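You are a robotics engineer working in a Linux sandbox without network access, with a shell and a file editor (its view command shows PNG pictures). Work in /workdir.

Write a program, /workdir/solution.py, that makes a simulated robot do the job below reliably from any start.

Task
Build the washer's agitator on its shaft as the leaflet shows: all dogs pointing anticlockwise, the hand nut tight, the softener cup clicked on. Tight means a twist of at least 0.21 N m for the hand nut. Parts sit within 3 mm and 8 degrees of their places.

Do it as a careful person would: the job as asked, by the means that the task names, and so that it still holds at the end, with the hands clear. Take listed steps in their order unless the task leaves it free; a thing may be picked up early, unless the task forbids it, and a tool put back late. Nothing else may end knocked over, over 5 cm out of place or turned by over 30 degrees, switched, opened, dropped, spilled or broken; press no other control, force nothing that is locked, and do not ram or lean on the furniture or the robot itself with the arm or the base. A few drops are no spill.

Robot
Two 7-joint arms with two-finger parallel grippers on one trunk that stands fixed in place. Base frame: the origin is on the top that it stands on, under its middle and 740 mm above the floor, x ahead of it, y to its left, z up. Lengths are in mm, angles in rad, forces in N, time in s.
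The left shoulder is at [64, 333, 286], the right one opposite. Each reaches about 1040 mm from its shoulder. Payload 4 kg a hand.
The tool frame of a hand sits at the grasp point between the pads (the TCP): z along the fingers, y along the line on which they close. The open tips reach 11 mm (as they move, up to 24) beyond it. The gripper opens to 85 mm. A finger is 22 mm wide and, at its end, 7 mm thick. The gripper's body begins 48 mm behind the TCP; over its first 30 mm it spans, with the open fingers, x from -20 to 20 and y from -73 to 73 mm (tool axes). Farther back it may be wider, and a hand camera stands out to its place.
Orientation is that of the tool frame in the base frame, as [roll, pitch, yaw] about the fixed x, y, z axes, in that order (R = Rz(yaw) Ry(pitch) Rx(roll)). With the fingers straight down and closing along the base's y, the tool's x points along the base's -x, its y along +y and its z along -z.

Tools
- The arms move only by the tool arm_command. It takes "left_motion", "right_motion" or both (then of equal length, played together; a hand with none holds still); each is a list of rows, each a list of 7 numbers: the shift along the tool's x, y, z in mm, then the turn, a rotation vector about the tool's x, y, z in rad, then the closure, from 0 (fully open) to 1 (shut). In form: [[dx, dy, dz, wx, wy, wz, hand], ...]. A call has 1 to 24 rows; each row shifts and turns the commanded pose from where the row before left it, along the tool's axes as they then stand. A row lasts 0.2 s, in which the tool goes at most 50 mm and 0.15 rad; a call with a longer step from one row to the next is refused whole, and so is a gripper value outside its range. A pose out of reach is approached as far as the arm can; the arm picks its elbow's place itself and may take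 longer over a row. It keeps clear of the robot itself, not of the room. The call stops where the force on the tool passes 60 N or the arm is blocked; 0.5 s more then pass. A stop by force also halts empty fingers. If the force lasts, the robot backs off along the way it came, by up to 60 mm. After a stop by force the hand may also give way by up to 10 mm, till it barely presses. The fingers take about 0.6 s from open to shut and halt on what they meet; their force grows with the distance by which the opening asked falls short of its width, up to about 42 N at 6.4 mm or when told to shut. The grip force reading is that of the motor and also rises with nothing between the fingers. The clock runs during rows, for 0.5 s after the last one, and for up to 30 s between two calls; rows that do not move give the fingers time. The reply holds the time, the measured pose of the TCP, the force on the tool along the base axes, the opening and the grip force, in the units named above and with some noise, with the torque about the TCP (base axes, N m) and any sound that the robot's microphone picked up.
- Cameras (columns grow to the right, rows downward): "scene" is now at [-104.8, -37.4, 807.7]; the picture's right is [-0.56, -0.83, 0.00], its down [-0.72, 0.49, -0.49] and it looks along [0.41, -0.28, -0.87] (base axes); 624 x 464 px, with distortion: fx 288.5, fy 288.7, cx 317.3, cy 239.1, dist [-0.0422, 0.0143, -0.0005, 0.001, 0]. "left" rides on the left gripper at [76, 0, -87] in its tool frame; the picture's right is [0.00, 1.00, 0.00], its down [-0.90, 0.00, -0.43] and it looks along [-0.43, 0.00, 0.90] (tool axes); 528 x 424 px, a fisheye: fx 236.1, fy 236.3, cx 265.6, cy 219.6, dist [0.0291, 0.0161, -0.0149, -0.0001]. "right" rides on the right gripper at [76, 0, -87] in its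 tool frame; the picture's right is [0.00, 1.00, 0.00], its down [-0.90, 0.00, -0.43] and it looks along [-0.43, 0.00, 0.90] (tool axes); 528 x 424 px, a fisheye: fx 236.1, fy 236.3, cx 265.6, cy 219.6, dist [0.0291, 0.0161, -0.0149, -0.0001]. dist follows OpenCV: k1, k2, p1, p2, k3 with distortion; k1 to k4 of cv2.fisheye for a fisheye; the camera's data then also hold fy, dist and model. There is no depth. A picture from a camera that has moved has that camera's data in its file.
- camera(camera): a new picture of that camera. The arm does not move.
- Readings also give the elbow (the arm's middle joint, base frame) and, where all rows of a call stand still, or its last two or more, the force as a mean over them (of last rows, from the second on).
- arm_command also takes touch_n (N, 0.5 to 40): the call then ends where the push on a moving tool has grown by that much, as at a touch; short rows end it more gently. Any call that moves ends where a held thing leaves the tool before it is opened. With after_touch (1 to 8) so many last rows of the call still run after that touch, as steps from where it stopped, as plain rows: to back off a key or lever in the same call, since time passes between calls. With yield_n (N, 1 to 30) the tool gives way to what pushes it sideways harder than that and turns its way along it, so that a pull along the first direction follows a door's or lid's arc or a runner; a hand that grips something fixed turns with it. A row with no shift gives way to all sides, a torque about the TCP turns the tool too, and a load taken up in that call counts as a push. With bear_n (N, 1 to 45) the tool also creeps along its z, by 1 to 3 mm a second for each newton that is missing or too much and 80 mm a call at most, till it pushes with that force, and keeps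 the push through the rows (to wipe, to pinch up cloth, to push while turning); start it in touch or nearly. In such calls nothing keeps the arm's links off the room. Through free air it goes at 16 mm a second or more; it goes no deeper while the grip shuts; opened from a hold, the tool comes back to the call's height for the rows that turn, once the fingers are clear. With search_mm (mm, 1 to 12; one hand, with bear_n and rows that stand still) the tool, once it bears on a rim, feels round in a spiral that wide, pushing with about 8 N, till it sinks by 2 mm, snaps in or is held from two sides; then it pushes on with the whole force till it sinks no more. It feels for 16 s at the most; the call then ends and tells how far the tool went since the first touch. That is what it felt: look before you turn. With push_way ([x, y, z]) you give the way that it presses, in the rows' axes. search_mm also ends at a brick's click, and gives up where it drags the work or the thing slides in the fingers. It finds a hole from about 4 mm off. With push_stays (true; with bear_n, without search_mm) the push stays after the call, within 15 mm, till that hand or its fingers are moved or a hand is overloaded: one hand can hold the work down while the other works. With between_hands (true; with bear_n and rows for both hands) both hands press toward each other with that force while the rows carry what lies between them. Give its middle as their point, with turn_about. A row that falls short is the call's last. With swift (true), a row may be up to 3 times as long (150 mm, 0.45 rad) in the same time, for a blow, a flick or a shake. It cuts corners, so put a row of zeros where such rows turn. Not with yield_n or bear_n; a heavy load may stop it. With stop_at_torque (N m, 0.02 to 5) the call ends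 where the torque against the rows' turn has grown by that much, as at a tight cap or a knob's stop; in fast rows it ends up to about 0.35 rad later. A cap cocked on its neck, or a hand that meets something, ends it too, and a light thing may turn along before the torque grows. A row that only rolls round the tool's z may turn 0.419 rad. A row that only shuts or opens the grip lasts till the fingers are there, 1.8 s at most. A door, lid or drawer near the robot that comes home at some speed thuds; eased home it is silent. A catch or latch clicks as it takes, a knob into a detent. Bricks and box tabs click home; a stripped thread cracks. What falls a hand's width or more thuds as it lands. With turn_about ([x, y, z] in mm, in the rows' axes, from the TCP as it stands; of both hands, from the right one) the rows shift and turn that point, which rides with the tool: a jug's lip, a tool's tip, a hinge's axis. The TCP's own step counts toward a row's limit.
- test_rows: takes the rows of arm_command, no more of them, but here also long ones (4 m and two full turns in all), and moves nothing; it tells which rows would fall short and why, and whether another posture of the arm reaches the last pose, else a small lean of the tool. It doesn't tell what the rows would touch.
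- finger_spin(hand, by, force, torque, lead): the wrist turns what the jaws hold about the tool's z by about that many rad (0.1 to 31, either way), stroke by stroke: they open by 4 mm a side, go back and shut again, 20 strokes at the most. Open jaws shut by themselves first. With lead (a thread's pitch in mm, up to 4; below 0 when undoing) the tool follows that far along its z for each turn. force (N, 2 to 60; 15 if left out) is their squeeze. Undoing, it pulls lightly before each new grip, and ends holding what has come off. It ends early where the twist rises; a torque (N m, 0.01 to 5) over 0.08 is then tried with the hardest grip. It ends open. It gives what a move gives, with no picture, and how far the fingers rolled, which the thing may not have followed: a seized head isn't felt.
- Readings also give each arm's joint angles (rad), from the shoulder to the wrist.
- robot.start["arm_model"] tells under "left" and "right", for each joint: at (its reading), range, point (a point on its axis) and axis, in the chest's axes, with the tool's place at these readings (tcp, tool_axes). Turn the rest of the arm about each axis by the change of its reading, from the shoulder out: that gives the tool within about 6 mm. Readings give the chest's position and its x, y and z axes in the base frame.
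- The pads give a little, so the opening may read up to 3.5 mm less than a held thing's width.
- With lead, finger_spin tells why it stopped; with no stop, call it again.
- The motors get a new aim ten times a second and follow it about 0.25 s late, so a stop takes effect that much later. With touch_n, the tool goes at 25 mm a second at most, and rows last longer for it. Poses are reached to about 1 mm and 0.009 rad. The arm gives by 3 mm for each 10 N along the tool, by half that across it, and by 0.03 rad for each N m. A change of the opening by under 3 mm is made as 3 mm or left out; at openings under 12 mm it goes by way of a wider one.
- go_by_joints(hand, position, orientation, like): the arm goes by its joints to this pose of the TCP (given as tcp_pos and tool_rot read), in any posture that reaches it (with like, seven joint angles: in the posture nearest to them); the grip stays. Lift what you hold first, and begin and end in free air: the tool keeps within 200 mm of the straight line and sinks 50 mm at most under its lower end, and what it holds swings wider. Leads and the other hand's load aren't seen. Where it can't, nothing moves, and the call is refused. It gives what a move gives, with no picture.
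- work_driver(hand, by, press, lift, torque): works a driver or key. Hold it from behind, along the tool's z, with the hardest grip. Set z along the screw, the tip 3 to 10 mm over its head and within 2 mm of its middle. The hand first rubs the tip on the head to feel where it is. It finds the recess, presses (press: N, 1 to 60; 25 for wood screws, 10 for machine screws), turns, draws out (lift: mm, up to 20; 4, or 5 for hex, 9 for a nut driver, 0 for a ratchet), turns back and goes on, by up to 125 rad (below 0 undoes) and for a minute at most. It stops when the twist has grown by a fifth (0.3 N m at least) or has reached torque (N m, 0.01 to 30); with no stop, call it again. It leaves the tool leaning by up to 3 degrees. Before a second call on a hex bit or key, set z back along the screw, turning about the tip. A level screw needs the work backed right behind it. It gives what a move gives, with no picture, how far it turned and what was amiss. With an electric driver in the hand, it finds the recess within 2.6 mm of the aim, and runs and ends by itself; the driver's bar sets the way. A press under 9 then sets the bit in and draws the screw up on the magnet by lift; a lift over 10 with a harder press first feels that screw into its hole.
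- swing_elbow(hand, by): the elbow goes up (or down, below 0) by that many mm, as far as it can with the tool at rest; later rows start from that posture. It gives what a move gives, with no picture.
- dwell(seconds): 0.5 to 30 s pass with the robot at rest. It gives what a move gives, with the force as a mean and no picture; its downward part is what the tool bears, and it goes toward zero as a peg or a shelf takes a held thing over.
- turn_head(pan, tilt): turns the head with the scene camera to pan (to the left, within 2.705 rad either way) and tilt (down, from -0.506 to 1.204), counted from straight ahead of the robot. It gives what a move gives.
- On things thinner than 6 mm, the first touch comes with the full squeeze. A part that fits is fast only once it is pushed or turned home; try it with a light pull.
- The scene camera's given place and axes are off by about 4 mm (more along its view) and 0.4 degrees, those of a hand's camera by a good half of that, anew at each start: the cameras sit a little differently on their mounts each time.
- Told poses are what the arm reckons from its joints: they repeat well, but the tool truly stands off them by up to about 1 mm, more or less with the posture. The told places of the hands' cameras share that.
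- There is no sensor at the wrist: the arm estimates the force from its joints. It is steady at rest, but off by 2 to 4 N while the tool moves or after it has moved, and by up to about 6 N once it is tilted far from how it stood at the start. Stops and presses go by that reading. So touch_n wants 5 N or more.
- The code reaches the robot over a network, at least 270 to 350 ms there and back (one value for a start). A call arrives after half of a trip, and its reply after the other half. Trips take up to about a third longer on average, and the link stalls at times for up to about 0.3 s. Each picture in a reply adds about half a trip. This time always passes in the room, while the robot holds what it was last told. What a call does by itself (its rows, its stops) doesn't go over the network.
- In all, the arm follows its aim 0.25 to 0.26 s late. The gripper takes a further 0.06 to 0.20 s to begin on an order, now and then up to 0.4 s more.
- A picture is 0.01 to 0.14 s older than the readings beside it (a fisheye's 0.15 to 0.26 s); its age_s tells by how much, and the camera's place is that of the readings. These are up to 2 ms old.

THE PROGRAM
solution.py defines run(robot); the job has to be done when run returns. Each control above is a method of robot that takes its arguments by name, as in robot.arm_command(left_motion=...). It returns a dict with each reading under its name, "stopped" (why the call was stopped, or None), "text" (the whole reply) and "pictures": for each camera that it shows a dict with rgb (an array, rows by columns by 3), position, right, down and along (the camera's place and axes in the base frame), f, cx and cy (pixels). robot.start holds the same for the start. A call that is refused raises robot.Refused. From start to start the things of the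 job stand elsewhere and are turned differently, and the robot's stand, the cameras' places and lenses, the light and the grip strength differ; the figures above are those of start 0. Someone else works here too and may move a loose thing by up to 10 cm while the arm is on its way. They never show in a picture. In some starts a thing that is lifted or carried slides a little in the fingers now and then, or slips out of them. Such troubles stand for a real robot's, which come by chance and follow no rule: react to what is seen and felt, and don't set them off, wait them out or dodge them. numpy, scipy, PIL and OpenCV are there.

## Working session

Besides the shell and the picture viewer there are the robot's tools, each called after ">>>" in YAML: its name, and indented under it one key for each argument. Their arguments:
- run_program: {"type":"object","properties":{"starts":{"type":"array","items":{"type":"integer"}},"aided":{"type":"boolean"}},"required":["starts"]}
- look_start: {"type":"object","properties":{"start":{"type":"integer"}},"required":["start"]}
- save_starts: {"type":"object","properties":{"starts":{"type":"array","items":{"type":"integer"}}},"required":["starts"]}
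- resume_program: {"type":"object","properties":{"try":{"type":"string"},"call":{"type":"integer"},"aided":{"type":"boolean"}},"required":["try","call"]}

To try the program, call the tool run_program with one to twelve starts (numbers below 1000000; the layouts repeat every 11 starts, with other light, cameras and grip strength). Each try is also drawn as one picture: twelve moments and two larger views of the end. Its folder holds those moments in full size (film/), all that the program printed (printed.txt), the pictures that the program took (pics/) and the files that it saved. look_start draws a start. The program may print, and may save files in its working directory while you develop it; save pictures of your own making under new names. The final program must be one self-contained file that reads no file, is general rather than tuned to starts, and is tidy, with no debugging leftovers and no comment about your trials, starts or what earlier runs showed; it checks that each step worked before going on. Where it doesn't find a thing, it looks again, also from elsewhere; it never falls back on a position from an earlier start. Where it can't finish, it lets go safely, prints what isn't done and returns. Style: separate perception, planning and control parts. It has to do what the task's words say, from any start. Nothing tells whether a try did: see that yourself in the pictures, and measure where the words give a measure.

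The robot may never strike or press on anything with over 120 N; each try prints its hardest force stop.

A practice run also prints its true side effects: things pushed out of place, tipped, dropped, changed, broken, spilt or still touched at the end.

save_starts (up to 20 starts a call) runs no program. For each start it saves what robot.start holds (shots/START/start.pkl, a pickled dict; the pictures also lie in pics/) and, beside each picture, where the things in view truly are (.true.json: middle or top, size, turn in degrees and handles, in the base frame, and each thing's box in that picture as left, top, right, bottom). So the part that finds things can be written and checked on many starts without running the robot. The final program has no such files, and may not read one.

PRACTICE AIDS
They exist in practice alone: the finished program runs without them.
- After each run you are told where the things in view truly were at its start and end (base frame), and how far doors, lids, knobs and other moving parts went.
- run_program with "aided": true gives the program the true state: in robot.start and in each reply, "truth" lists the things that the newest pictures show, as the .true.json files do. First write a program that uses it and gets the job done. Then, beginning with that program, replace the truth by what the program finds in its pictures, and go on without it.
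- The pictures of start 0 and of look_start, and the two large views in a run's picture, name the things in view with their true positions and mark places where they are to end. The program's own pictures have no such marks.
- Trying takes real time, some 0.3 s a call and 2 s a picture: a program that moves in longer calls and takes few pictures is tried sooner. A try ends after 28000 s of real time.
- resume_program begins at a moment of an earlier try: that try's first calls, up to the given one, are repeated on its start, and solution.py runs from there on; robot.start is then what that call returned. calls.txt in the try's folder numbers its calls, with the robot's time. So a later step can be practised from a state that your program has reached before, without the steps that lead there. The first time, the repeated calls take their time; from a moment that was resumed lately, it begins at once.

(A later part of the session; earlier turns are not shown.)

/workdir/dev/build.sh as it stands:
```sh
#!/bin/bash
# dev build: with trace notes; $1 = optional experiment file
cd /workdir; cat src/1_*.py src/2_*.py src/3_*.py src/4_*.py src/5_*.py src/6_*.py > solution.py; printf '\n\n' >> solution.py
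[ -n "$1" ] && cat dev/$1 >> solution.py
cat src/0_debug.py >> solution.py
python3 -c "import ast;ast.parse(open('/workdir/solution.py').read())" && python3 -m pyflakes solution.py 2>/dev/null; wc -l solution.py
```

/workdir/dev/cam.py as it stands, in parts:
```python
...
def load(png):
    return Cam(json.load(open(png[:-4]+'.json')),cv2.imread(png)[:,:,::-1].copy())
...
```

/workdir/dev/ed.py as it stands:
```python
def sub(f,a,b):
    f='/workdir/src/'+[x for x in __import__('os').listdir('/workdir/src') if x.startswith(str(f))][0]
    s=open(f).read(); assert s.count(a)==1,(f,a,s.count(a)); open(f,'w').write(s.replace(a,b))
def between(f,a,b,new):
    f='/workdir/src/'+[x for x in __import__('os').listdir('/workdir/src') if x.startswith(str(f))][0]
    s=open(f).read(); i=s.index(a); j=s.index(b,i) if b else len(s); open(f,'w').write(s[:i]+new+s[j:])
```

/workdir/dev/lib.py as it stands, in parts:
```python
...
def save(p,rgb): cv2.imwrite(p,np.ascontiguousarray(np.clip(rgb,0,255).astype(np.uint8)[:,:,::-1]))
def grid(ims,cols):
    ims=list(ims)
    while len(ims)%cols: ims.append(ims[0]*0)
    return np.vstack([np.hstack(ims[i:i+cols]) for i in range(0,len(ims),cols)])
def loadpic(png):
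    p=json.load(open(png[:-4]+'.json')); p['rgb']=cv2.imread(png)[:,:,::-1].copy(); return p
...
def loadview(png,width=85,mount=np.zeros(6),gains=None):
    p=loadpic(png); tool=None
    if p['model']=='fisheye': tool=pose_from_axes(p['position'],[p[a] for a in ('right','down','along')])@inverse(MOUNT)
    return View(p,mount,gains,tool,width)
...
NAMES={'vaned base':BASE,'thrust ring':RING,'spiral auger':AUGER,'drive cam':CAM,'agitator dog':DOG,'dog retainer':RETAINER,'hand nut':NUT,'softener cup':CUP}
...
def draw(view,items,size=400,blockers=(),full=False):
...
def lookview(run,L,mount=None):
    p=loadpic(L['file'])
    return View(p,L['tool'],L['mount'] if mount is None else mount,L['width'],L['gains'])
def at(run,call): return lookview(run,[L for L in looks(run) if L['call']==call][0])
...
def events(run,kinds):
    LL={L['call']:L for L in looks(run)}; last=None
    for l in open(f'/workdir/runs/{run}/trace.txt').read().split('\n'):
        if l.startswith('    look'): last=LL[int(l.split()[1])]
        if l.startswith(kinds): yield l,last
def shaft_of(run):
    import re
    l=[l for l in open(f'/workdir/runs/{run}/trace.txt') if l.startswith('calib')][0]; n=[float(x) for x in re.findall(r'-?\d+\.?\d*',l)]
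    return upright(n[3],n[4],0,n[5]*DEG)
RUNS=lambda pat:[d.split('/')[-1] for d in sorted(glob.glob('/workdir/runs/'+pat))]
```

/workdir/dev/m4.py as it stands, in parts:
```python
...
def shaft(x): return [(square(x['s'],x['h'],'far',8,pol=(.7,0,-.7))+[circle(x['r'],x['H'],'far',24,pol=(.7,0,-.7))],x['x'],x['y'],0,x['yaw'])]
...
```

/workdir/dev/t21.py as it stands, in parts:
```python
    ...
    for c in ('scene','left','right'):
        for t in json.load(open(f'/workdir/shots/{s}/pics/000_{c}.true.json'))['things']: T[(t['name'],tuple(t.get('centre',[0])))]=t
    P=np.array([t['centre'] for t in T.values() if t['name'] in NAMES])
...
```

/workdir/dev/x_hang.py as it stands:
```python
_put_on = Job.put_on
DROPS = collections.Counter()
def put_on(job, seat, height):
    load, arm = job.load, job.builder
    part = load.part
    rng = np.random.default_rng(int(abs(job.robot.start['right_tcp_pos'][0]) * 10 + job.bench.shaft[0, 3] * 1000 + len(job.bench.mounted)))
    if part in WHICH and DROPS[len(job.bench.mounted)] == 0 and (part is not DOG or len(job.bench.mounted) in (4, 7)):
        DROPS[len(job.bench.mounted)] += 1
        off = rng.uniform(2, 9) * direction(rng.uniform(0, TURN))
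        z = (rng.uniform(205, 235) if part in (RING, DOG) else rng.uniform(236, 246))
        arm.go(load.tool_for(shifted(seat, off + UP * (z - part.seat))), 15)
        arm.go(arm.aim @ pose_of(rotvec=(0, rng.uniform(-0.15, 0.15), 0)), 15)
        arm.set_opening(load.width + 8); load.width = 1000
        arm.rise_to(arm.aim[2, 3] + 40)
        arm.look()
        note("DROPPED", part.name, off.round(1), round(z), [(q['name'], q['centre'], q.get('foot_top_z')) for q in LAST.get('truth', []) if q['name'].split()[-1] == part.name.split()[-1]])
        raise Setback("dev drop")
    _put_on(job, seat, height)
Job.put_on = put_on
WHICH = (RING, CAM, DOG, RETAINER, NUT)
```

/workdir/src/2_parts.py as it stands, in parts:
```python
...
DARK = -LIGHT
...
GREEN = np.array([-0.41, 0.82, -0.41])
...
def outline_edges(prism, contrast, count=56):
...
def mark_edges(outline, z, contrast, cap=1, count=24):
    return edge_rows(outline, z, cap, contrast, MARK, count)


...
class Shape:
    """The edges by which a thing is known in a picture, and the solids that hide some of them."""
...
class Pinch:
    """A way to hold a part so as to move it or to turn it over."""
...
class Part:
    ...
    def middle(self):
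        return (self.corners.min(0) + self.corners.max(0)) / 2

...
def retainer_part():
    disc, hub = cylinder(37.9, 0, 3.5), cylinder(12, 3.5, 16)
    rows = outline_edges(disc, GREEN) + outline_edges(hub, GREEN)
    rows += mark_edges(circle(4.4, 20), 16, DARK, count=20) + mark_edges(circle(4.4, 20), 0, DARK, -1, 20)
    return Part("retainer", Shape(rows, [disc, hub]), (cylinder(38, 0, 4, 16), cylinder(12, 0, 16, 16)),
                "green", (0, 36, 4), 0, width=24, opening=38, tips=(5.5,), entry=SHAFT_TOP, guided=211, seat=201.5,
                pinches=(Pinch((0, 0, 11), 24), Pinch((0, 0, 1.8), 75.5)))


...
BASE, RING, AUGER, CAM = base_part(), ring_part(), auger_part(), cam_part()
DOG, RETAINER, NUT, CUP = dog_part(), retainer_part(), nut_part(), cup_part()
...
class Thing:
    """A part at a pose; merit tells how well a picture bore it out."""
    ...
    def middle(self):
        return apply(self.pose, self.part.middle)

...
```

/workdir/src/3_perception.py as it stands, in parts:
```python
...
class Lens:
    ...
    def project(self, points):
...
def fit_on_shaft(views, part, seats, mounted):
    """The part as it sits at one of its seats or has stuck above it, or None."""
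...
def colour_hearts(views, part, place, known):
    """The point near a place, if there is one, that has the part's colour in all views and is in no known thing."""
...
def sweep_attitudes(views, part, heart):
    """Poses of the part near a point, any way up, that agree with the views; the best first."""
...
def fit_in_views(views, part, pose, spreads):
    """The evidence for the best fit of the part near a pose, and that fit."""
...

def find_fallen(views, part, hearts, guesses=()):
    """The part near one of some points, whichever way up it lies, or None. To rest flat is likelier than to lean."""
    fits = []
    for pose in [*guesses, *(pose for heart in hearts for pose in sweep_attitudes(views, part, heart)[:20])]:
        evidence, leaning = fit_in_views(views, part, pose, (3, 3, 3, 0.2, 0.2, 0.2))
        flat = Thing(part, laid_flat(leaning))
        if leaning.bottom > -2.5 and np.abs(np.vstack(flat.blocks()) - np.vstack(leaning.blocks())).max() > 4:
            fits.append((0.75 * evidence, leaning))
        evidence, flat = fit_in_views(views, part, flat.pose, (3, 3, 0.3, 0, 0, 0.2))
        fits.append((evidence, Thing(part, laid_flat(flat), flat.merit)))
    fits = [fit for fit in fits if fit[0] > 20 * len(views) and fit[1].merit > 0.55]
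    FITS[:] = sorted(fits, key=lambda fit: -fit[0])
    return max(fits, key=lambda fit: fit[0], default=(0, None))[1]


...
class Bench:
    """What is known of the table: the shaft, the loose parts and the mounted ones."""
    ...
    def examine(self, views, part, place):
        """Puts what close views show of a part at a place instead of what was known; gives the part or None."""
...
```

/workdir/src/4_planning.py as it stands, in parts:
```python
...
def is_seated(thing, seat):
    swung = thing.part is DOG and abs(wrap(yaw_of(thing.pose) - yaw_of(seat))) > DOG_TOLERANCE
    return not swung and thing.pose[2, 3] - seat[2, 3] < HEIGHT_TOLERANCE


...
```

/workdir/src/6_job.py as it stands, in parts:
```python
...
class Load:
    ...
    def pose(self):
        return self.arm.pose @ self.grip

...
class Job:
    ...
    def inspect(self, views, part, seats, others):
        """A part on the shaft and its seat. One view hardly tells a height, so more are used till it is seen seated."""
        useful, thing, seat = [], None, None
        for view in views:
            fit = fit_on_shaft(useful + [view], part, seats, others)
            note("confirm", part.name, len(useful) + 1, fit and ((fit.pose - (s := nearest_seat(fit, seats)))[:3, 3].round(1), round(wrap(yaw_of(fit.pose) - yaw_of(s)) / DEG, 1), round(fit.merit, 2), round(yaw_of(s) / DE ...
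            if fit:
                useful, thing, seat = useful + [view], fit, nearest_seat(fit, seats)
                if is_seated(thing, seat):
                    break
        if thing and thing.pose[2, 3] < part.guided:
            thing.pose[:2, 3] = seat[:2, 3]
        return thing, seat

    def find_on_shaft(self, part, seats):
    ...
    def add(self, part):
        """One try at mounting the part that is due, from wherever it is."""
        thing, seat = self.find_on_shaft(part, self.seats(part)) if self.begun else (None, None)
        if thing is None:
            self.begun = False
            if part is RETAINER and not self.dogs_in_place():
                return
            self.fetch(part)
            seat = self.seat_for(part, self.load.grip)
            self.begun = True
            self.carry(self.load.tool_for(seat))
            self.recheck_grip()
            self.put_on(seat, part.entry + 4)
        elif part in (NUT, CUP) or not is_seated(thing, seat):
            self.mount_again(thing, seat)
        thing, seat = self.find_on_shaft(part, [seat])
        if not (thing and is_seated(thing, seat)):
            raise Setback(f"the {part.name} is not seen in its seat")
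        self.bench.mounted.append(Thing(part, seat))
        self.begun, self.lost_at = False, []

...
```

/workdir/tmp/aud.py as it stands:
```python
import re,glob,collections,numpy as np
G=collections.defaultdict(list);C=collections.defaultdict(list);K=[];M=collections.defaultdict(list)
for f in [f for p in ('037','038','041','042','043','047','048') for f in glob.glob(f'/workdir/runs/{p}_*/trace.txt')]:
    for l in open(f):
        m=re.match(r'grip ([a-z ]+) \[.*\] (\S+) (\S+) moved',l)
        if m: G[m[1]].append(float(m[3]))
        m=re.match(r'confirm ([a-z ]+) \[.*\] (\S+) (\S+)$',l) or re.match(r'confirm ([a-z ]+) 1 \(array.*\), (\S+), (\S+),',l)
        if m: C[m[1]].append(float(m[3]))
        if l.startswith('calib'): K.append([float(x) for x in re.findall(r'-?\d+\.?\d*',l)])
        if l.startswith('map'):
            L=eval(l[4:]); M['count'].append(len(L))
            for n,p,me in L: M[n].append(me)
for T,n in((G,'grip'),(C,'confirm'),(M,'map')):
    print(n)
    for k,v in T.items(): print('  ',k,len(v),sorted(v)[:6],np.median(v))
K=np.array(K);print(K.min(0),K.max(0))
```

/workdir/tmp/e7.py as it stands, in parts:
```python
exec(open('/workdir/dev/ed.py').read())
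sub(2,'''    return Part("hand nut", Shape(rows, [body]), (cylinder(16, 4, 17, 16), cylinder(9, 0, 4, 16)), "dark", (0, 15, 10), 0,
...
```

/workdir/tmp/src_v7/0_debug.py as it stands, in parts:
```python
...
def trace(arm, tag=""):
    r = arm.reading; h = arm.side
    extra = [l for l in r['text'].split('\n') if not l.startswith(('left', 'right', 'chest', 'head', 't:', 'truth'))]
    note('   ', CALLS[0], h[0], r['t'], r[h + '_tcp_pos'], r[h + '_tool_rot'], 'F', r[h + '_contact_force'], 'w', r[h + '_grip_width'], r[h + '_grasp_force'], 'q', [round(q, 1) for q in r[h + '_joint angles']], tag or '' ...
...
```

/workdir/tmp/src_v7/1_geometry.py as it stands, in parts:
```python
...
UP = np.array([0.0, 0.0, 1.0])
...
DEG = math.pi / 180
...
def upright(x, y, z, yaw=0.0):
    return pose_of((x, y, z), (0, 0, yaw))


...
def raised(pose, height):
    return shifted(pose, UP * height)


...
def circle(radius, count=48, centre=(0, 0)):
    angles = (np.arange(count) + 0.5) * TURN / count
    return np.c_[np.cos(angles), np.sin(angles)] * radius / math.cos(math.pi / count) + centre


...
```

```bash
cd /workdir; sed -n '/^approach thrust/,$p' runs/050_start99/trace.txt | sed -n '/^examined/,$p' | head -50 | cut -c1-230; echo;  sed -n '/^examined/,$p' runs/050_start91/trace.txt | head -24 | cut -c1-230
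```

```text
examined vaned base [181.0, -742.0, 82.0] 0 (array([ 180.8, -741.6,   82.5]), array([0., 0., 1.]), 1.0, [])
approach vaned base right [ 180.8 -741.6  174.3] -75 0 43 0.0 True
    58 r 113.3 [180.5, -742.1, 320.1] [-3.142, 0.002, -1.305] F [0.8, 0.6, 0.1] w 84.7 0.1 q [-1.3, 0.3, 0.0, 1.5, -0.0, 1.4, -0.0] go_by_joints
    59 r 114.7 [180.6, -741.8, 320.1] [-3.142, 0.002, -1.305] F [0.8, 0.7, 0.3] w 66.1 0.1 q [-1.3, 0.3, 0.0, 1.5, -0.0, 1.4, -0.0] 
    60 r 116.0 [180.6, -740.7, 273.1] [3.141, 0.004, -1.306] F [1.0, 2.9, 2.6] w 66.1 0.2 q [-1.3, 0.3, 0.0, 1.6, -0.0, 1.2, -0.0] 
    look 62
    63 r 119.7 [180.4, -740.9, 274.0] [3.141, 0.002, -1.306] F [1.0, 3.2, 2.4] w 66.1 0.1 q [-1.3, 0.3, 0.0, 1.6, -0.0, 1.2, -0.0] 
    64 r 120.7 [180.4, -740.9, 274.0] [3.141, 0.002, -1.306] F [0.9, 3.3, 2.3] w 66.1 0.0 q [-1.3, 0.3, 0.0, 1.6, -0.0, 1.2, -0.0] 
    65 r 121.8 [180.4, -740.9, 274.0] [3.141, 0.002, -1.306] F [1.0, 3.3, 2.4] w 66.1 0.0 q [-1.3, 0.3, 0.0, 1.6, -0.0, 1.2, -0.0] 
    66 r 125.6 [180.9, -741.2, 199.2] [3.141, 0.002, -1.306] F [0.5, 1.7, -0.1] w 66.1 0.0 q [-1.3, 0.4, 0.0, 1.7, -0.0, 1.0, 0.0] {'touch_n': 8.0}
    67 r 127.9 [180.0, -741.4, 173.9] [3.141, 0.002, -1.306] F [-0.8, 0.3, 1.8] w 66.1 0.1 q [-1.3, 0.4, 0.0, 1.8, -0.0, 0.9, 0.0] {'touch_n': 8.0}
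    68 r 130.1 [180.3, -741.6, 174.4] [-3.14, 0.0, -1.306] F [0.5, 0.6, 1.4] w 43.7 23.5 q [-1.3, 0.4, 0.0, 1.8, -0.0, 0.9, 0.0] 
    look 70
grip vaned base [  0.55   0.28 174.3 ] -110.7 0.96 moved [-0.12 -0.6 ]
    71 r 133.3 [180.3, -741.6, 194.9] [-3.141, 0.0, -1.306] F [-0.8, 2.5, -4.1] w 43.7 23.8 q [-1.3, 0.4, 0.1, 1.7, -0.0, 1.0, 0.0] 
carry [209, 209, 209, 209, 209, 209, 209, 209, 209, 209, 209, 209, 209, 209, 209, 209, 209, 209, 209, 209, 209, 209, 209, 209, 209, 209, 209, 209, 209, 209, 209, 209, 209, 420, 420, 420, 420, 420, 420, 420, 420, 420, 420, 420, 420
    72 r 140.6 [286.8, -422.1, 209.1] [3.141, 0.0, -0.049] F [1.3, 2.8, -4.3] w 43.7 23.8 q [-0.8, -0.0, -0.4, 2.2, -0.0, 0.9, 0.3] 
    73 r 146.3 [298.8, -279.6, 420.1] [-3.14, 0.0, 0.772] F [0.4, -0.4, -4.1] w 43.7 24.4 q [-0.6, -0.2, -0.6, 1.6, -0.1, 1.7, 0.8] 
    74 r 149.9 [198.8, -249.8, 429.2] [3.138, -0.003, 1.209] F [0.8, 2.0, -4.2] w 43.7 23.6 q [-0.4, -0.4, -0.4, 1.7, -0.2, 1.8, 1.2] 
    look 76
recheck None
    77 r 153.1 [198.4, -250.9, 409.3] [3.141, -0.002, 1.211] F [-0.6, -0.2, -1.6] w 43.7 22.7 q [-0.4, -0.4, -0.4, 1.8, -0.2, 1.7, 1.2] 
    78 r 154.2 [199.1, -250.1, 409.3] [3.14, 0.0, 1.211] F [0.0, -0.6, -1.4] w 43.7 23.9 q [-0.4, -0.4, -0.4, 1.8, -0.2, 1.7, 1.2] 
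    79 r 159.8 [199.1, -250.9, 312.9] [3.14, -0.002, 1.211] F [0.9, 1.9, -2.5] w 43.7 22.7 q [-0.4, -0.4, -0.5, 2.1, -0.2, 1.4, 1.2] {'touch_n': 12}
```

```bash
cd /workdir; cat > tmp/t101.py <<'E'
exec(open('/workdir/dev/lib.py').read())
run='050_start100'
L=open(f'/workdir/runs/{run}/trace.txt').read().split('\n')
i=[k for k,l in enumerate(L) if l.startswith('examined drive')][0]
calls=[int(l.split()[1]) for l in L[:i] if l.startswith('    look')][-4:]; print(calls)
ims=[]
for c in calls:
    v=at(run,c); p=v.lens.project(np.array([[205,-250,215.]]))[0]; k=2.2; M=np.array([[k,0,250-k*p[0]],[0,k,250-k*p[1]]])
    ims.append(cv2.warpAffine(np.clip(v.rgb,0,255).astype(np.uint8),M,(500,500),flags=cv2.INTER_CUBIC))
save('/workdir/tmp/a.png',grid(ims,4))
E
python3 tmp/t101.py; sed -i "s/for p in ('037','038','041','042','043','047','048')/for p in ('041','042','043','047','048','049')/" tmp/aud.py; python3 tmp/aud.py | sed -n '/confirm/,/map/p'
```

```text
[175, 180, 185, 190]
confirm
   vaned base 46 [0.8, 0.8, 0.8, 0.81, 0.81, 0.82] 0.84
   thrust ring 46 [0.79, 0.8, 0.8, 0.82, 0.84, 0.85] 0.955
   auger 44 [0.77, 0.77, 0.77, 0.8, 0.82, 0.83] 0.91
   drive cam 44 [0.76, 0.77, 0.77, 0.77, 0.78, 0.79] 0.835
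   dog 357 [0.76, 0.79, 0.82, 0.82, 0.82, 0.83] 1.0
   retainer 43 [0.66, 0.66, 0.66, 0.66, 0.66, 0.66] 0.67
   hand nut 42 [0.82, 0.83, 0.83, 0.84, 0.84, 0.86] 0.87
   softener cup 42 [0.74, 0.76, 0.77, 0.77, 0.77, 0.77] 0.8
map
```

View /workdir/tmp/a.png

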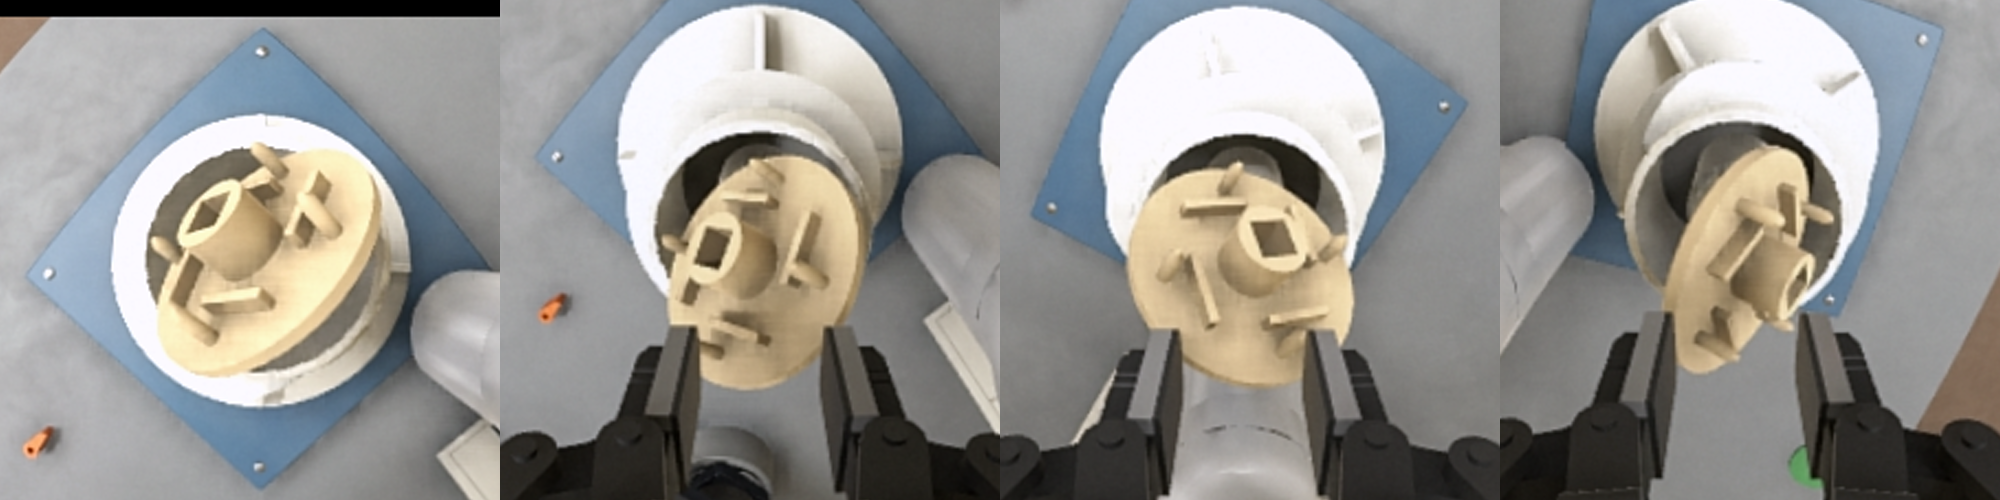

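```bash
cd /workdir; cat > tmp/t102.py <<'E'
exec(open('/workdir/dev/lib.py').read())
run='050_start100'; sh=shaft_of(run); part=CAM
views=[at(run,c) for c in (175,180,185,190)]
hearts=colour_hearts(views,part,np.array([203,-255,0.]),[]); print(hearts)
hearts+=[sh[:3,3]+UP*z for z in part.middle[2]+np.arange(part.seat,part.entry+10,10)]
best=[]
for h in hearts:
    t0=time.time()
    fits=[fit_in_views(views,part,p,(3,3,3,.2,.2,.2)) for p in sweep_attitudes(views,part,h)[:20]]
    e,f=max(fits,key=lambda f:f[0]); print(h.round(),round(e),f.middle.round(1),f.pose[:3,2].round(2),round(f.merit,2),round(time.time()-t0,1)); best.append((e,f))
f=max(best,key=lambda f:f[0])[1]
for k in range(3):
    e,f=fit_in_views(views,part,f.pose,(3,3,3,.2,.2,.2)); print(round(e),f.middle.round(1),f.pose[:3,2].round(2),round(f.merit,2))
save('/workdir/tmp/a.png',grid([draw(v,[(part.shape,f.pose)],450) for v in views],4))
E
python3 tmp/t102.py
```

```text
[array([ 191.95276077, -266.04723923,  160.01463637])]
[ 192. -266.  160.] -67 [ 209.3 -264.6  190.3] [ 0.82 -0.32 -0.47] 0.31 1.8
[ 200. -250.  189.] -84 [ 197.8 -247.2  201. ] [ 0.05  0.46 -0.88] 0.29 2.0
[ 200. -250.  199.] -89 [ 202.3 -249.7  224.2] [-0.31  0.38 -0.87] 0.24 2.2
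[ 200. -250.  209.] 101 [ 210.6 -249.9  231.4] [0.85 0.04 0.53] 0.53 2.3
[ 200. -250.  219.] 101 [ 210.6 -249.9  231.3] [0.85 0.04 0.53] 0.52 2.3
[ 200. -250.  229.] 100 [ 210.6 -249.9  231.4] [0.85 0.04 0.53] 0.53 2.3
[ 200. -250.  239.] 100 [ 210.6 -249.9  231.5] [0.85 0.04 0.53] 0.53 2.4
[ 200. -250.  249.] 104 [ 210.5 -249.8  231.5] [0.85 0.04 0.53] 0.54 2.5
99 [ 210.6 -249.9  231.4] [0.85 0.04 0.53] 0.53
102 [ 210.6 -249.9  231.4] [0.85 0.04 0.53] 0.54
102 [ 210.6 -249.9  231.4] [0.85 0.04 0.53] 0.52
```

View /workdir/tmp/a.png

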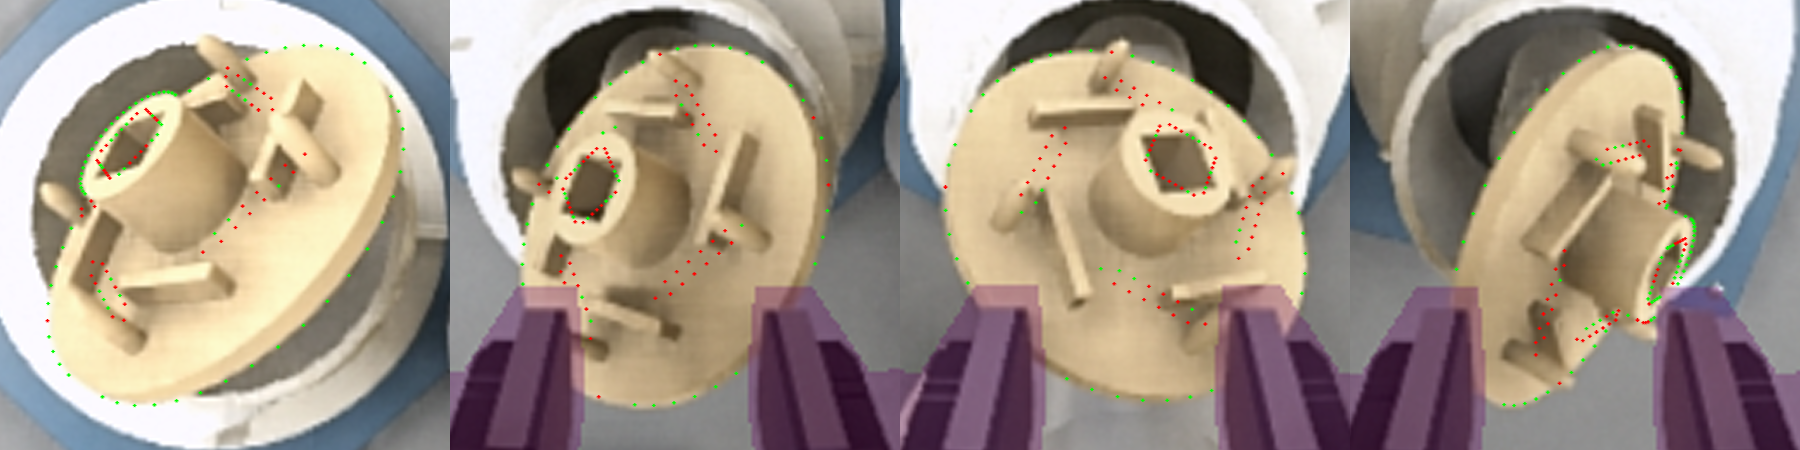

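```bash
cd /workdir; cat > tmp/e.py <<'E'
exec(open('/workdir/dev/ed.py').read())
sub(3,'''def find_fallen(''','''def fit_leaning(views, part, pose):
    """As fit_in_views, at any tilt; a keyed part that nearly fits is also tried turned on its own axis."""
    spreads = 3, 3, 3, 0.2, 0.2, 0.2
    fits = [fit_in_views(views, part, pose, spreads)]
    if part.key and fits[0][1].merit > 0.4:
        fits += [fit_in_views(views, part, fits[0][1].pose @ upright(0, 0, 0, turn * DEG), spreads)
                 for turn in range(15, 90, 15)]
    return max(fits, key=lambda fit: fit[0])


def find_fallen(''')
sub(3,'''fit_in_views(views, part, pose, (3, 3, 3, 0.2, 0.2, 0.2))
        flat''','''fit_leaning(views, part, pose)
        flat''')
sub(2,'''    rows = outline_edges(disc, GREEN) + outline_edges(hub, GREEN)
    rows += mark_edges(circle(4.4, 20), 16, DARK, count=20) + mark_edges(circle(4.4, 20), 0, DARK, -1, 20)
''','''    outline = outline_edges(disc, GREEN) + outline_edges(hub, GREEN)
    rows = outline + mark_edges(circle(4.4, 20), 16, DARK, count=20) + mark_edges(circle(4.4, 20), 0, DARK, -1, 20)
''')
sub(2,'''pinches=(Pinch((0, 0, 11), 24), Pinch((0, 0, 1.8), 75.5)))''','''pinches=(Pinch((0, 0, 11), 24), Pinch((0, 0, 1.8), 75.5)), face=Shape(outline, [disc, hub]))''')
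sub(6,'''        """A part on the shaft and its seat. One view hardly tells a height, so more are used till it is seen seated."""
''','''        """A part that is upright on the shaft, and its seat.

        One view hardly tells a height, so more are used till it is seen seated. One that fits poorly may be cocked.
        """
''')
sub(6,'''                if is_seated(thing, seat):
                    break
        if thing and thing.pose[2, 3] < part.guided:
''','''                if is_seated(thing, seat):
                    break
        if thing and not is_seated(thing, seat) and thing.merit < 0.75:
            return None, None
        if thing and thing.pose[2, 3] < part.guided:
''')
sub(6,'''        if thing is None:
            self.begun = False
''','''        if thing is None:
            if self.begun and not self.lost_at:
                self.lost_at = [self.bench.shaft[:3, 3]]
            self.begun = False
''')
E
python3 tmp/e.py; cat > tmp/t103.py <<'E'
exec(open('/workdir/dev/lib.py').read())
import re
R=[]
for run in RUNS('049_*')+RUNS('048_*'):
    sh=shaft_of(run)
    for l,L in events(run,('confirm retainer 1',)):
        m=[Thing(CAM,raised(sh,177))]
        f=fit_on_shaft([lookview(run,L)],RETAINER,[raised(sh,201.5)],m); R.append((*(f.pose-sh)[:3,3],f.merit))
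R=np.array(R); print(R.min(0).round(2),R.max(0).round(2))
run='050_start100'; sh=shaft_of(run); b=Bench(); b.shaft=sh; b.mounted=[Thing(p,raised(sh,p.seat)) for p in (BASE,RING,AUGER)]
t0=time.time(); t=b.examine([at(run,c) for c in (175,180,185,190)],CAM,np.array([203,-255,0.])); print(t.middle,t.merit,time.time()-t0)
E
python3 tmp/t103.py; dev/build.sh x_hang.py
```

```text
2113 solution.pyTraceback (most recent call last):
  File "/workdir/tmp/t103.py", line 5, in <module>
    sh=shaft_of(run)
  File "<string>", line 64, in shaft_of
IndexError: list index out of range
```

```bash
cd /workdir; sed -i "s/RUNS('049_\*')+RUNS('048_\*')/RUNS('049_*')+RUNS('043_*')/" tmp/t103.py; python3 tmp/t103.py
```

```text
[ -1.31  -1.34 200.96   1.  ] [  0.81   0.45 202.15   1.  ]
[ 210.28165065 -249.80378841  231.4659118 ] 0.665822493380914 20.50892972946167
```

>>> run_program:
  starts: [99,91,100,97]
  aided: true

```text
start 99: the program ran to its end; ended at 1552 s after 758 calls; force stops 4, the hardest at 97 N; side effects: none; picture: runs/051_start99/film.png
truly, at the start (base frame, mm): vaned base middle [171.0, -612.0, 83.0], turned 70.0 degrees; thrust ring middle [323.0, -410.0, 4.0], turned 33.0 degrees; spiral auger middle [165.0, -35.0, 47.0], turned 94.0 degrees; drive cam middle [321.0, -46.0, 12.0], turned 97.0 degrees; agitator dog middle [68.0, 118.0, 9.0], turned 15.0 degrees; agitator dog middle [386.0, -222.0, 9.0], turned -106.0 degrees; agitator dog middle [311.0, 223.0, 9.0], turned 51.0 degrees; agitator dog middle [416.0, -110.0, 9.0], turned -92.0 degrees; dog retainer middle [378.0, -551.0, 8.0], turned -159.0 degrees; hand nut middle [401.0, -276.0, 9.0], turned -53.0 degrees; softener cup middle [417.0, 99.0, 48.0], turned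 148.0 degrees
truly, at the end (base frame, mm): vaned base middle [200.0, -250.0, 95.0], turned 180.0 degrees; thrust ring middle [201.0, -251.0, 93.0], turned 164.0 degrees; spiral auger middle [200.0, -250.0, 144.0], turned 46.0 degrees; drive cam middle [187.0, -268.0, 213.0], turned 127.0 degrees; agitator dog middle [68.0, 118.0, 9.0], turned 15.0 degrees; agitator dog middle [386.0, -222.0, 9.0], turned -106.0 degrees; agitator dog middle [311.0, 223.0, 9.0], turned 51.0 degrees; agitator dog middle [416.0, -110.0, 9.0], turned -92.0 degrees; dog retainer middle [378.0, -551.0, 8.0], turned -159.0 degrees; hand nut middle [401.0, -276.0, 9.0], turned -53.0 degrees; softener cup middle [417.0, 99.0, 48.0], turned 148.0 degrees
Trying again: dev drop.
Trying again: the part slipped out of the fingers.
Trying again: dev drop.
Trying again: the arm did not get where it was sent.
Trying again: the arm did not get where it was sent.
Trying again: the arm did not get where it was sent.
Trying again: the arm did not get where it was sent.
Stopped: the drive cam was not found where it can be taken. Not mounted: drive cam, dog, dog, dog, dog, retainer, hand nut, softener cup.
calls 758

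start 91: the program ran to its end; ended at 996 s after 526 calls; force stops 0; side effects: none; picture: runs/051_start91/film.png
truly, at the start (base frame, mm): vaned base middle [165.0, -663.0, 83.0], turned 125.0 degrees; thrust ring middle [410.0, -284.0, 4.0], turned 130.0 degrees; spiral auger middle [143.0, -9.0, 47.0], turned 75.0 degrees; drive cam middle [375.0, -30.0, 12.0], turned -21.0 degrees; agitator dog middle [420.0, 94.0, 9.0], turned -39.0 degrees; agitator dog middle [341.0, 123.0, 9.0], turned 106.0 degrees; agitator dog middle [249.0, -42.0, 9.0], turned 9.0 degrees; agitator dog middle [392.0, 185.0, 9.0], turned -180.0 degrees; dog retainer middle [387.0, -425.0, 8.0], turned 17.0 degrees; hand nut middle [390.0, -169.0, 9.0], turned -172.0 degrees; softener cup middle [8.0, 138.0, 48.0], turned 0.0 degrees
truly, at the end (base frame, mm): vaned base middle [200.0, -250.0, 95.0], turned -90.0 degrees; thrust ring middle [201.0, -249.0, 93.0], turned 131.0 degrees; spiral auger middle [200.0, -250.0, 144.0], turned 30.0 degrees; drive cam middle [201.0, -250.0, 189.0], turned 0.0 degrees; agitator dog middle [224.0, -264.0, 191.0], turned 33.0 degrees; agitator dog middle [194.0, -219.0, 192.0], turned 90.0 degrees; agitator dog middle [208.0, -282.0, 192.0], turned -91.0 degrees; agitator dog middle [169.0, -257.0, 192.0], turned -179.0 degrees; dog retainer middle [387.0, -425.0, 8.0], turned 17.0 degrees; hand nut middle [390.0, -169.0, 9.0], turned -172.0 degrees; softener cup middle [8.0, 138.0, 48.0], turned 0.0 degrees
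Trying again: dev drop.
Trying again: dev drop.
Trying again: dev drop.
Stopped: the dog was not found where it can be taken. Not mounted: dog, retainer, hand nut, softener cup.
calls 526

start 100: the program ran to its end; ended at 1343 s after 716 calls; force stops 0; side effects: agitator dog on the floor; picture: runs/051_start100/film.png
truly, at the start (base frame, mm): vaned base middle [187.0, -560.0, 83.0], turned 75.0 degrees; thrust ring middle [404.0, -223.0, 4.0], turned 0.0 degrees; spiral auger middle [136.0, 12.0, 47.0], turned 93.0 degrees; drive cam middle [366.0, -56.0, 12.0], turned -138.0 degrees; agitator dog middle [388.0, 173.0, 9.0], turned -22.0 degrees; agitator dog middle [234.0, -29.0, 9.0], turned 180.0 degrees; agitator dog middle [318.0, 114.0, 9.0], turned -21.0 degrees; agitator dog middle [430.0, -154.0, 9.0], turned 163.0 degrees; dog retainer middle [380.0, -556.0, 8.0], turned 21.0 degrees; hand nut middle [379.0, 95.0, 9.0], turned -67.0 degrees; softener cup middle [201.0, 236.0, 48.0], turned -74.0 degrees
truly, at the end (base frame, mm): vaned base middle [200.0, -250.0, 95.0], turned 180.0 degrees; thrust ring middle [201.0, -250.0, 93.0], turned 15.0 degrees; spiral auger middle [200.0, -250.0, 144.0], turned 49.0 degrees; drive cam middle [200.0, -249.0, 189.0], turned -180.0 degrees; agitator dog middle [786.0, 15.0, -735.0], turned 133.0 degrees; agitator dog middle [169.0, -256.0, 192.0], turned -179.0 degrees; agitator dog middle [208.0, -281.0, 192.0], turned -91.0 degrees; agitator dog middle [193.0, -218.0, 192.0], turned 91.0 degrees; dog retainer middle [380.0, -556.0, 8.0], turned 21.0 degrees; hand nut middle [379.0, 95.0, 9.0], turned -67.0 degrees; softener cup middle [201.0, 236.0, 48.0], turned -74.0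 degrees
Trying again: dev drop.
Trying again: dev drop.
Trying again: dev drop.
Trying again: dev drop.
Stopped: the dog was not found where it can be taken. Not mounted: dog, retainer, hand nut, softener cup.
calls 716

start 97: the program ran to its end; ended at 1043 s after 591 calls; force stops 0; side effects: none; picture: runs/051_start97/film.png
truly, at the start (base frame, mm): vaned base middle [165.0, -526.0, 83.0], turned 177.0 degrees; thrust ring middle [399.0, -286.0, 4.0], turned 17.0 degrees; spiral auger middle [152.0, -24.0, 47.0], turned 95.0 degrees; drive cam middle [340.0, -35.0, 12.0], turned -62.0 degrees; agitator dog middle [357.0, 105.0, 9.0], turned -8.0 degrees; agitator dog middle [348.0, 179.0, 9.0], turned -146.0 degrees; agitator dog middle [356.0, -121.0, 9.0], turned -49.0 degrees; agitator dog middle [278.0, 79.0, 9.0], turned 50.0 degrees; dog retainer middle [357.0, -398.0, 8.0], turned 16.0 degrees; hand nut middle [381.0, -209.0, 9.0], turned 174.0 degrees; softener cup middle [180.0, 170.0, 48.0], turned 15.0 degrees
truly, at the end (base frame, mm): vaned base middle [200.0, -250.0, 95.0], turned -91.0 degrees; thrust ring middle [201.0, -249.0, 93.0], turned -39.0 degrees; spiral auger middle [201.0, -251.0, 144.0], turned 65.0 degrees; drive cam middle [199.0, -250.0, 189.0], turned -90.0 degrees; agitator dog middle [226.0, -269.0, 192.0], turned -1.0 degrees; agitator dog middle [193.0, -219.0, 192.0], turned 90.0 degrees; agitator dog middle [207.0, -281.0, 192.0], turned -90.0 degrees; agitator dog middle [232.0, -243.0, 192.0], turned -4.0 degrees; dog retainer middle [357.0, -398.0, 8.0], turned 16.0 degrees; hand nut middle [381.0, -209.0, 9.0], turned 174.0 degrees; softener cup middle [180.0, 170.0, 48.0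], turned 15.0 degrees
Trying again: dev drop.
Trying again: dev drop.
Trying again: dev drop.
Stopped: the dog was not found where it can be taken. Not mounted: dog, retainer, hand nut, softener cup.
calls 591
```

```bash
cd /workdir; grep -v '^    ' runs/051_start99/trace.txt | sed -n '/DROPPED drive/,$p' | cut -c1-200 | grep -v "searched\|confirm" | head -24; sed -n '/DROPPED drive/,$p' runs/051_start99/trace.txt | grep -B14 -m1 "SETBACK the arm did not" | cut -c1-330
```

```text
DROPPED drive cam [-8.1 -2.8  0. ] 244 [('drive cam', [187.0, -268.0, 213.0], [154.0, 271.0])]
SETBACK dev drop
examined drive cam [192.0, -253.0, 0.0] 4 None
examined drive cam [105.0, -565.0, 6.0] 3 None
examined drive cam [168.0, -600.0, 6.0] 3 None
SETBACK the arm did not get where it was sent
examined drive cam [165.0, -598.0, 6.0] 3 None
examined drive cam [108.0, -562.0, 6.0] 3 None
SETBACK the arm did not get where it was sent
examined drive cam [162.0, -595.0, 6.0] 3 None
examined drive cam [495.0, -408.0, 6.0] 3 None
SETBACK the arm did not get where it was sent
examined drive cam [168.0, -600.0, 6.0] 3 None
examined drive cam [108.0, -568.0, 6.0] 3 None
examined drive cam [498.0, -465.0, 6.0] 3 None
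examined drive cam [495.0, -515.0, 6.0] 3 None
SETBACK the arm did not get where it was sent
examined drive cam [165.0, -598.0, 6.0] 3 None
examined drive cam [110.0, -565.0, 6.0] 3 None
examined drive cam [498.0, -465.0, 6.0] 3 None
examined drive cam [495.0, -565.0, 6.0] 3 None
examined drive cam [468.0, -330.0, 6.0] 3 None
examined drive cam [305.0, -502.0, 6.0] 3 None
    look 403
    404 r 760.8 [145.5, -619.3, 319.9] [-3.136, 0.0, -2.414] F [-0.2, 0.7, 0.9] w 85.1 0.2 q [-1.0, -0.0, 0.3, 1.8, 0.0, 1.3, -1.1] 
examined drive cam [168.0, -600.0, 6.0] 3 None
    405 r 766.8 [210.0, -540.1, 400.4] [-3.141, -0.004, -0.353] F [-1.3, 1.7, -0.7] w 85.1 0.0 q [-0.9, -0.1, 0.1, 1.7, 0.0, 1.6, 0.6] go_by_joints
    look 407
searched [('softener cup', [417.0, 98.0], 0.98), ('dog', [311.0, 222.0], 0.71), ('hand nut', [400.0, -276.0], 1.0), ('retainer', [378.0, -551.0], 1.0), ('dog', [68.0, 117.0], 0.91), ('dog', [386.0, -224.0], 0.96), ('dog', [416.0, -111.0], 0.95)]
    408 r 774.3 [-52.1, -433.0, 320.2] [3.14, -0.002, -2.402] F [-0.4, 0.6, 1.1] w 85.1 0.1 q [-2.4, -0.4, 0.0, 2.1, 0.0, 1.4, -0.0] go_by_joints
    409 r 775.5 [-52.1, -433.1, 320.1] [3.14, 0.0, -2.4] F [-0.3, 0.6, 1.2] w 85.1 0.1 q [-2.4, -0.4, 0.0, 2.1, 0.0, 1.4, -0.0] 
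    410 r 777.2 [-51.9, -432.3, 200.1] [3.14, 0.002, -2.4] F [0.8, 0.9, 0.9] w 85.1 0.1 q [-2.4, -0.2, 0.0, 2.4, 0.0, 0.9, -0.0] 
    look 412
    413 r 780.4 [-51.5, -432.3, 319.7] [3.14, -0.005, -2.4] F [-1.0, -0.7, 0.8] w 85.1 0.0 q [-2.4, -0.4, 0.0, 2.1, 0.0, 1.4, -0.0] 
    414 r 788.2 [-114.8, -358.7, 320.2] [3.138, 0.0, -0.567] F [-1.1, 1.4, -1.1] w 85.1 0.1 q [-2.8, -0.3, 0.1, 2.1, 0.0, 1.4, 2.4] go_by_joints
    415 r 789.4 [-114.7, -358.7, 320.2] [3.138, 0.0, -0.569] F [-1.0, 1.4, -1.1] w 85.1 0.2 q [-2.8, -0.3, 0.1, 2.1, 0.0, 1.4, 2.4] 
    416 r 791.6 [-131.1, -363.1, 262.3] [3.06, 0.032, -0.574] F [-0.2, 3.2, 3.8] w 82.1 0.0 q [-2.6, -0.3, 0.3, 2.3, 0.1, 1.1, 2.3]  stops so far: 1, the hardest at 83 N stopped in row 3 (right hand): the force on the tool passed its limit at 83 N (the readings are from after the
SETBACK the arm did not get where it was sent
```

```bash
cd /workdir; for s in 91 97 100; do echo == $s; grep -v '^    ' runs/051_start$s/trace.txt | sed -n '/DROPPED dog/,$p' | cut -c1-200 | grep -v "searched\|confirm\|^carry\|^recheck\|^grip\|^lowered" | head -12; done
```

```text
== 91
DROPPED dog [-4.8  3.5  0. ] 220 [('agitator dog', [222.0, -265.0, 191.0], [179.0, 204.0]), ('agitator dog', [341.0, 123.0, 9.0], [0.0, 18.0]), ('agitator dog', [249.0, -42.0, 9.0], [0.0, 18.0]), ('ag
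SETBACK dev drop
examined dog [199.0, -278.0, 0.0] 4 (array([ 222.3, -264.5,  191.8]), array([ 0.82, -0.17, -0.54]), np.float64(0.85), [138])
examined dog [248.0, -43.0, 9.0] 3 (array([249.1, -42.6,   9. ]), array([0., 0., 1.]), np.float64(0.88), [187])
approach dog right [250.3 -49.7  34.5] 99 0 13 0.8 True
examined dog [341.0, 123.0, 9.0] 3 (array([341.9, 123. ,   9. ]), array([-0., -0.,  1.]), np.float64(0.84), [164])
approach dog right [348.9 125.   34.5] 16 0 13 0.7 True
examined dog [392.0, 185.0, 9.0] 3 (array([392.7, 184.8,   9. ]), array([ 0., -0.,  1.]), np.float64(0.8), [135])
approach dog right [392.6 192.   34.5] 91 0 13 0.6 True
examined dog [222.0, -265.0, 192.0] 4 (array([ 223.9, -263.9,  191.3]), array([ 0.84, -0.18, -0.51]), np.float64(0.82), [145])
== 97
DROPPED dog [-2.7  2.1  0. ] 219 [('agitator dog', [229.0, -266.0, 192.0], [183.0, 201.0]), ('agitator dog', [348.0, 179.0, 9.0], [0.0, 18.0]), ('agitator dog', [356.0, -121.0, 9.0], [0.0, 18.0]), ('a
SETBACK dev drop
examined dog [200.0, -279.0, 0.0] 4 (array([ 228. , -265.7,  192.3]), array([-0.09, -0.08, -0.99]), np.float64(0.74), [114])
examined dog [355.0, -122.0, 9.0] 3 (array([ 355. , -121.3,    9. ]), array([ 0., -0.,  1.]), np.float64(0.78), [135])
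approach dog right [ 349.6 -126.1   34.5] 42 0 13 4.8 True
examined dog [347.0, 179.0, 9.0] 3 (array([347.2, 178.6,   9. ]), array([-0., -0.,  1.]), np.float64(0.96), [192])
approach dog right [343.  184.6  34.5] 125 0 13 1.1 True
examined dog [277.0, 78.0, 9.0] 3 (array([277.7,  78.7,   9. ]), array([0., 0., 1.]), np.float64(0.82), [162])
approach dog right [283.4  74.1  34.5] 141 0 13 1.4 True
examined dog [228.0, -266.0, 192.0] 4 None
examined dog [190.0, -528.0, 9.0] 3 None
examined dog [305.0, -460.0, 9.0] 3 None
== 100
DROPPED dog [ 1.6 -2.8  0. ] 208 [('agitator dog', [100.0, -740.0, 5.0], [-5.0, 14.0]), ('agitator dog', [234.0, -29.0, 9.0], [0.0, 18.0]), ('agitator dog', [318.0, 114.0, 9.0], [0.0, 18.0]), ('agitat
SETBACK dev drop
examined dog [198.0, -284.0, 0.0] 4 None
examined dog [430.0, -153.0, 9.0] 3 (array([ 430. , -153.9,    9. ]), array([-0.,  0.,  1.]), np.float64(0.82), [171])
approach dog right [ 431.9 -146.9   34.5] 74 0 13 0.8 True
examined dog [234.0, -30.0, 9.0] 3 (array([234.4, -28.7,   9. ]), array([0., 0., 1.]), np.float64(0.92), [184])
approach dog right [234.3 -21.5  34.5] 91 0 13 0.5 True
examined dog [318.0, 114.0, 9.0] 3 (array([317.8, 113.9,   9. ]), array([-0.,  0.,  1.]), np.float64(0.86), [191])
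approach dog right [315.2 107.1  34.5] 69 0 13 0.2 True
examined dog [105.0, -734.0, 9.0] 3 (array([ 100.3, -740.5,    4.7]), array([ 0.97, -0.25,  0.  ]), np.float64(0.64), [142])
approach dog right [ 103.8 -746.9   23.7] -59 10 27.5 48.4 False
close-up [(array([ 100.2, -740.5,    4.7]), array([ 0.97, -0.25, -0.  ]), np.float64(0.73))] [(202, [1.0, -0.3, -0.0]), (125, [-1.0, -0.2, 0.0])]
```

```bash
cd /workdir; cat > tmp/t104.py <<'E'
exec(open('/workdir/dev/lib.py').read())
ims=[]
for s in range(11):
    p=loadpic(f'/workdir/shots/{s}/pics/000_scene.png'); im=p['rgb'].copy()
    R=np.array([p[a] for a in ('right','down','along')]); 
    def px(P):
        q=(np.array(P,float)-p['position'])@R.T
        return cv2.projectPoints(q[None],np.zeros(3),np.zeros(3),np.array([[p['f'],0,p['cx']],[0,p['fy'],p['cy']],[0,0,1.]]),np.array(p['dist'],float))[0][0,0].astype(int)
    for x in (-200,-100,0):
        for y in range(-900,500,100): cv2.circle(im,tuple(map(int,px((x,y,0)))),2,(255,0,0) if x==0 else (255,255,0),-1)
    cv2.putText(im,str(s),(10,30),0,1,(255,255,255),2); ims.append(cv2.resize(im,(500,372)))
    names={t['name'] for c in ('scene','left','right') for t in json.load(open(f'/workdir/shots/{s}/pics/000_{c}.true.json'))['things']}-set(NAMES); print(s,names)
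save('/workdir/tmp/a.png',grid(ims,4))
E
python3 tmp/t104.py
```

```text
0 set()
1 set()
2 set()
3 set()
4 set()
5 set()
6 set()
7 set()
8 set()
9 set()
10 set()
```

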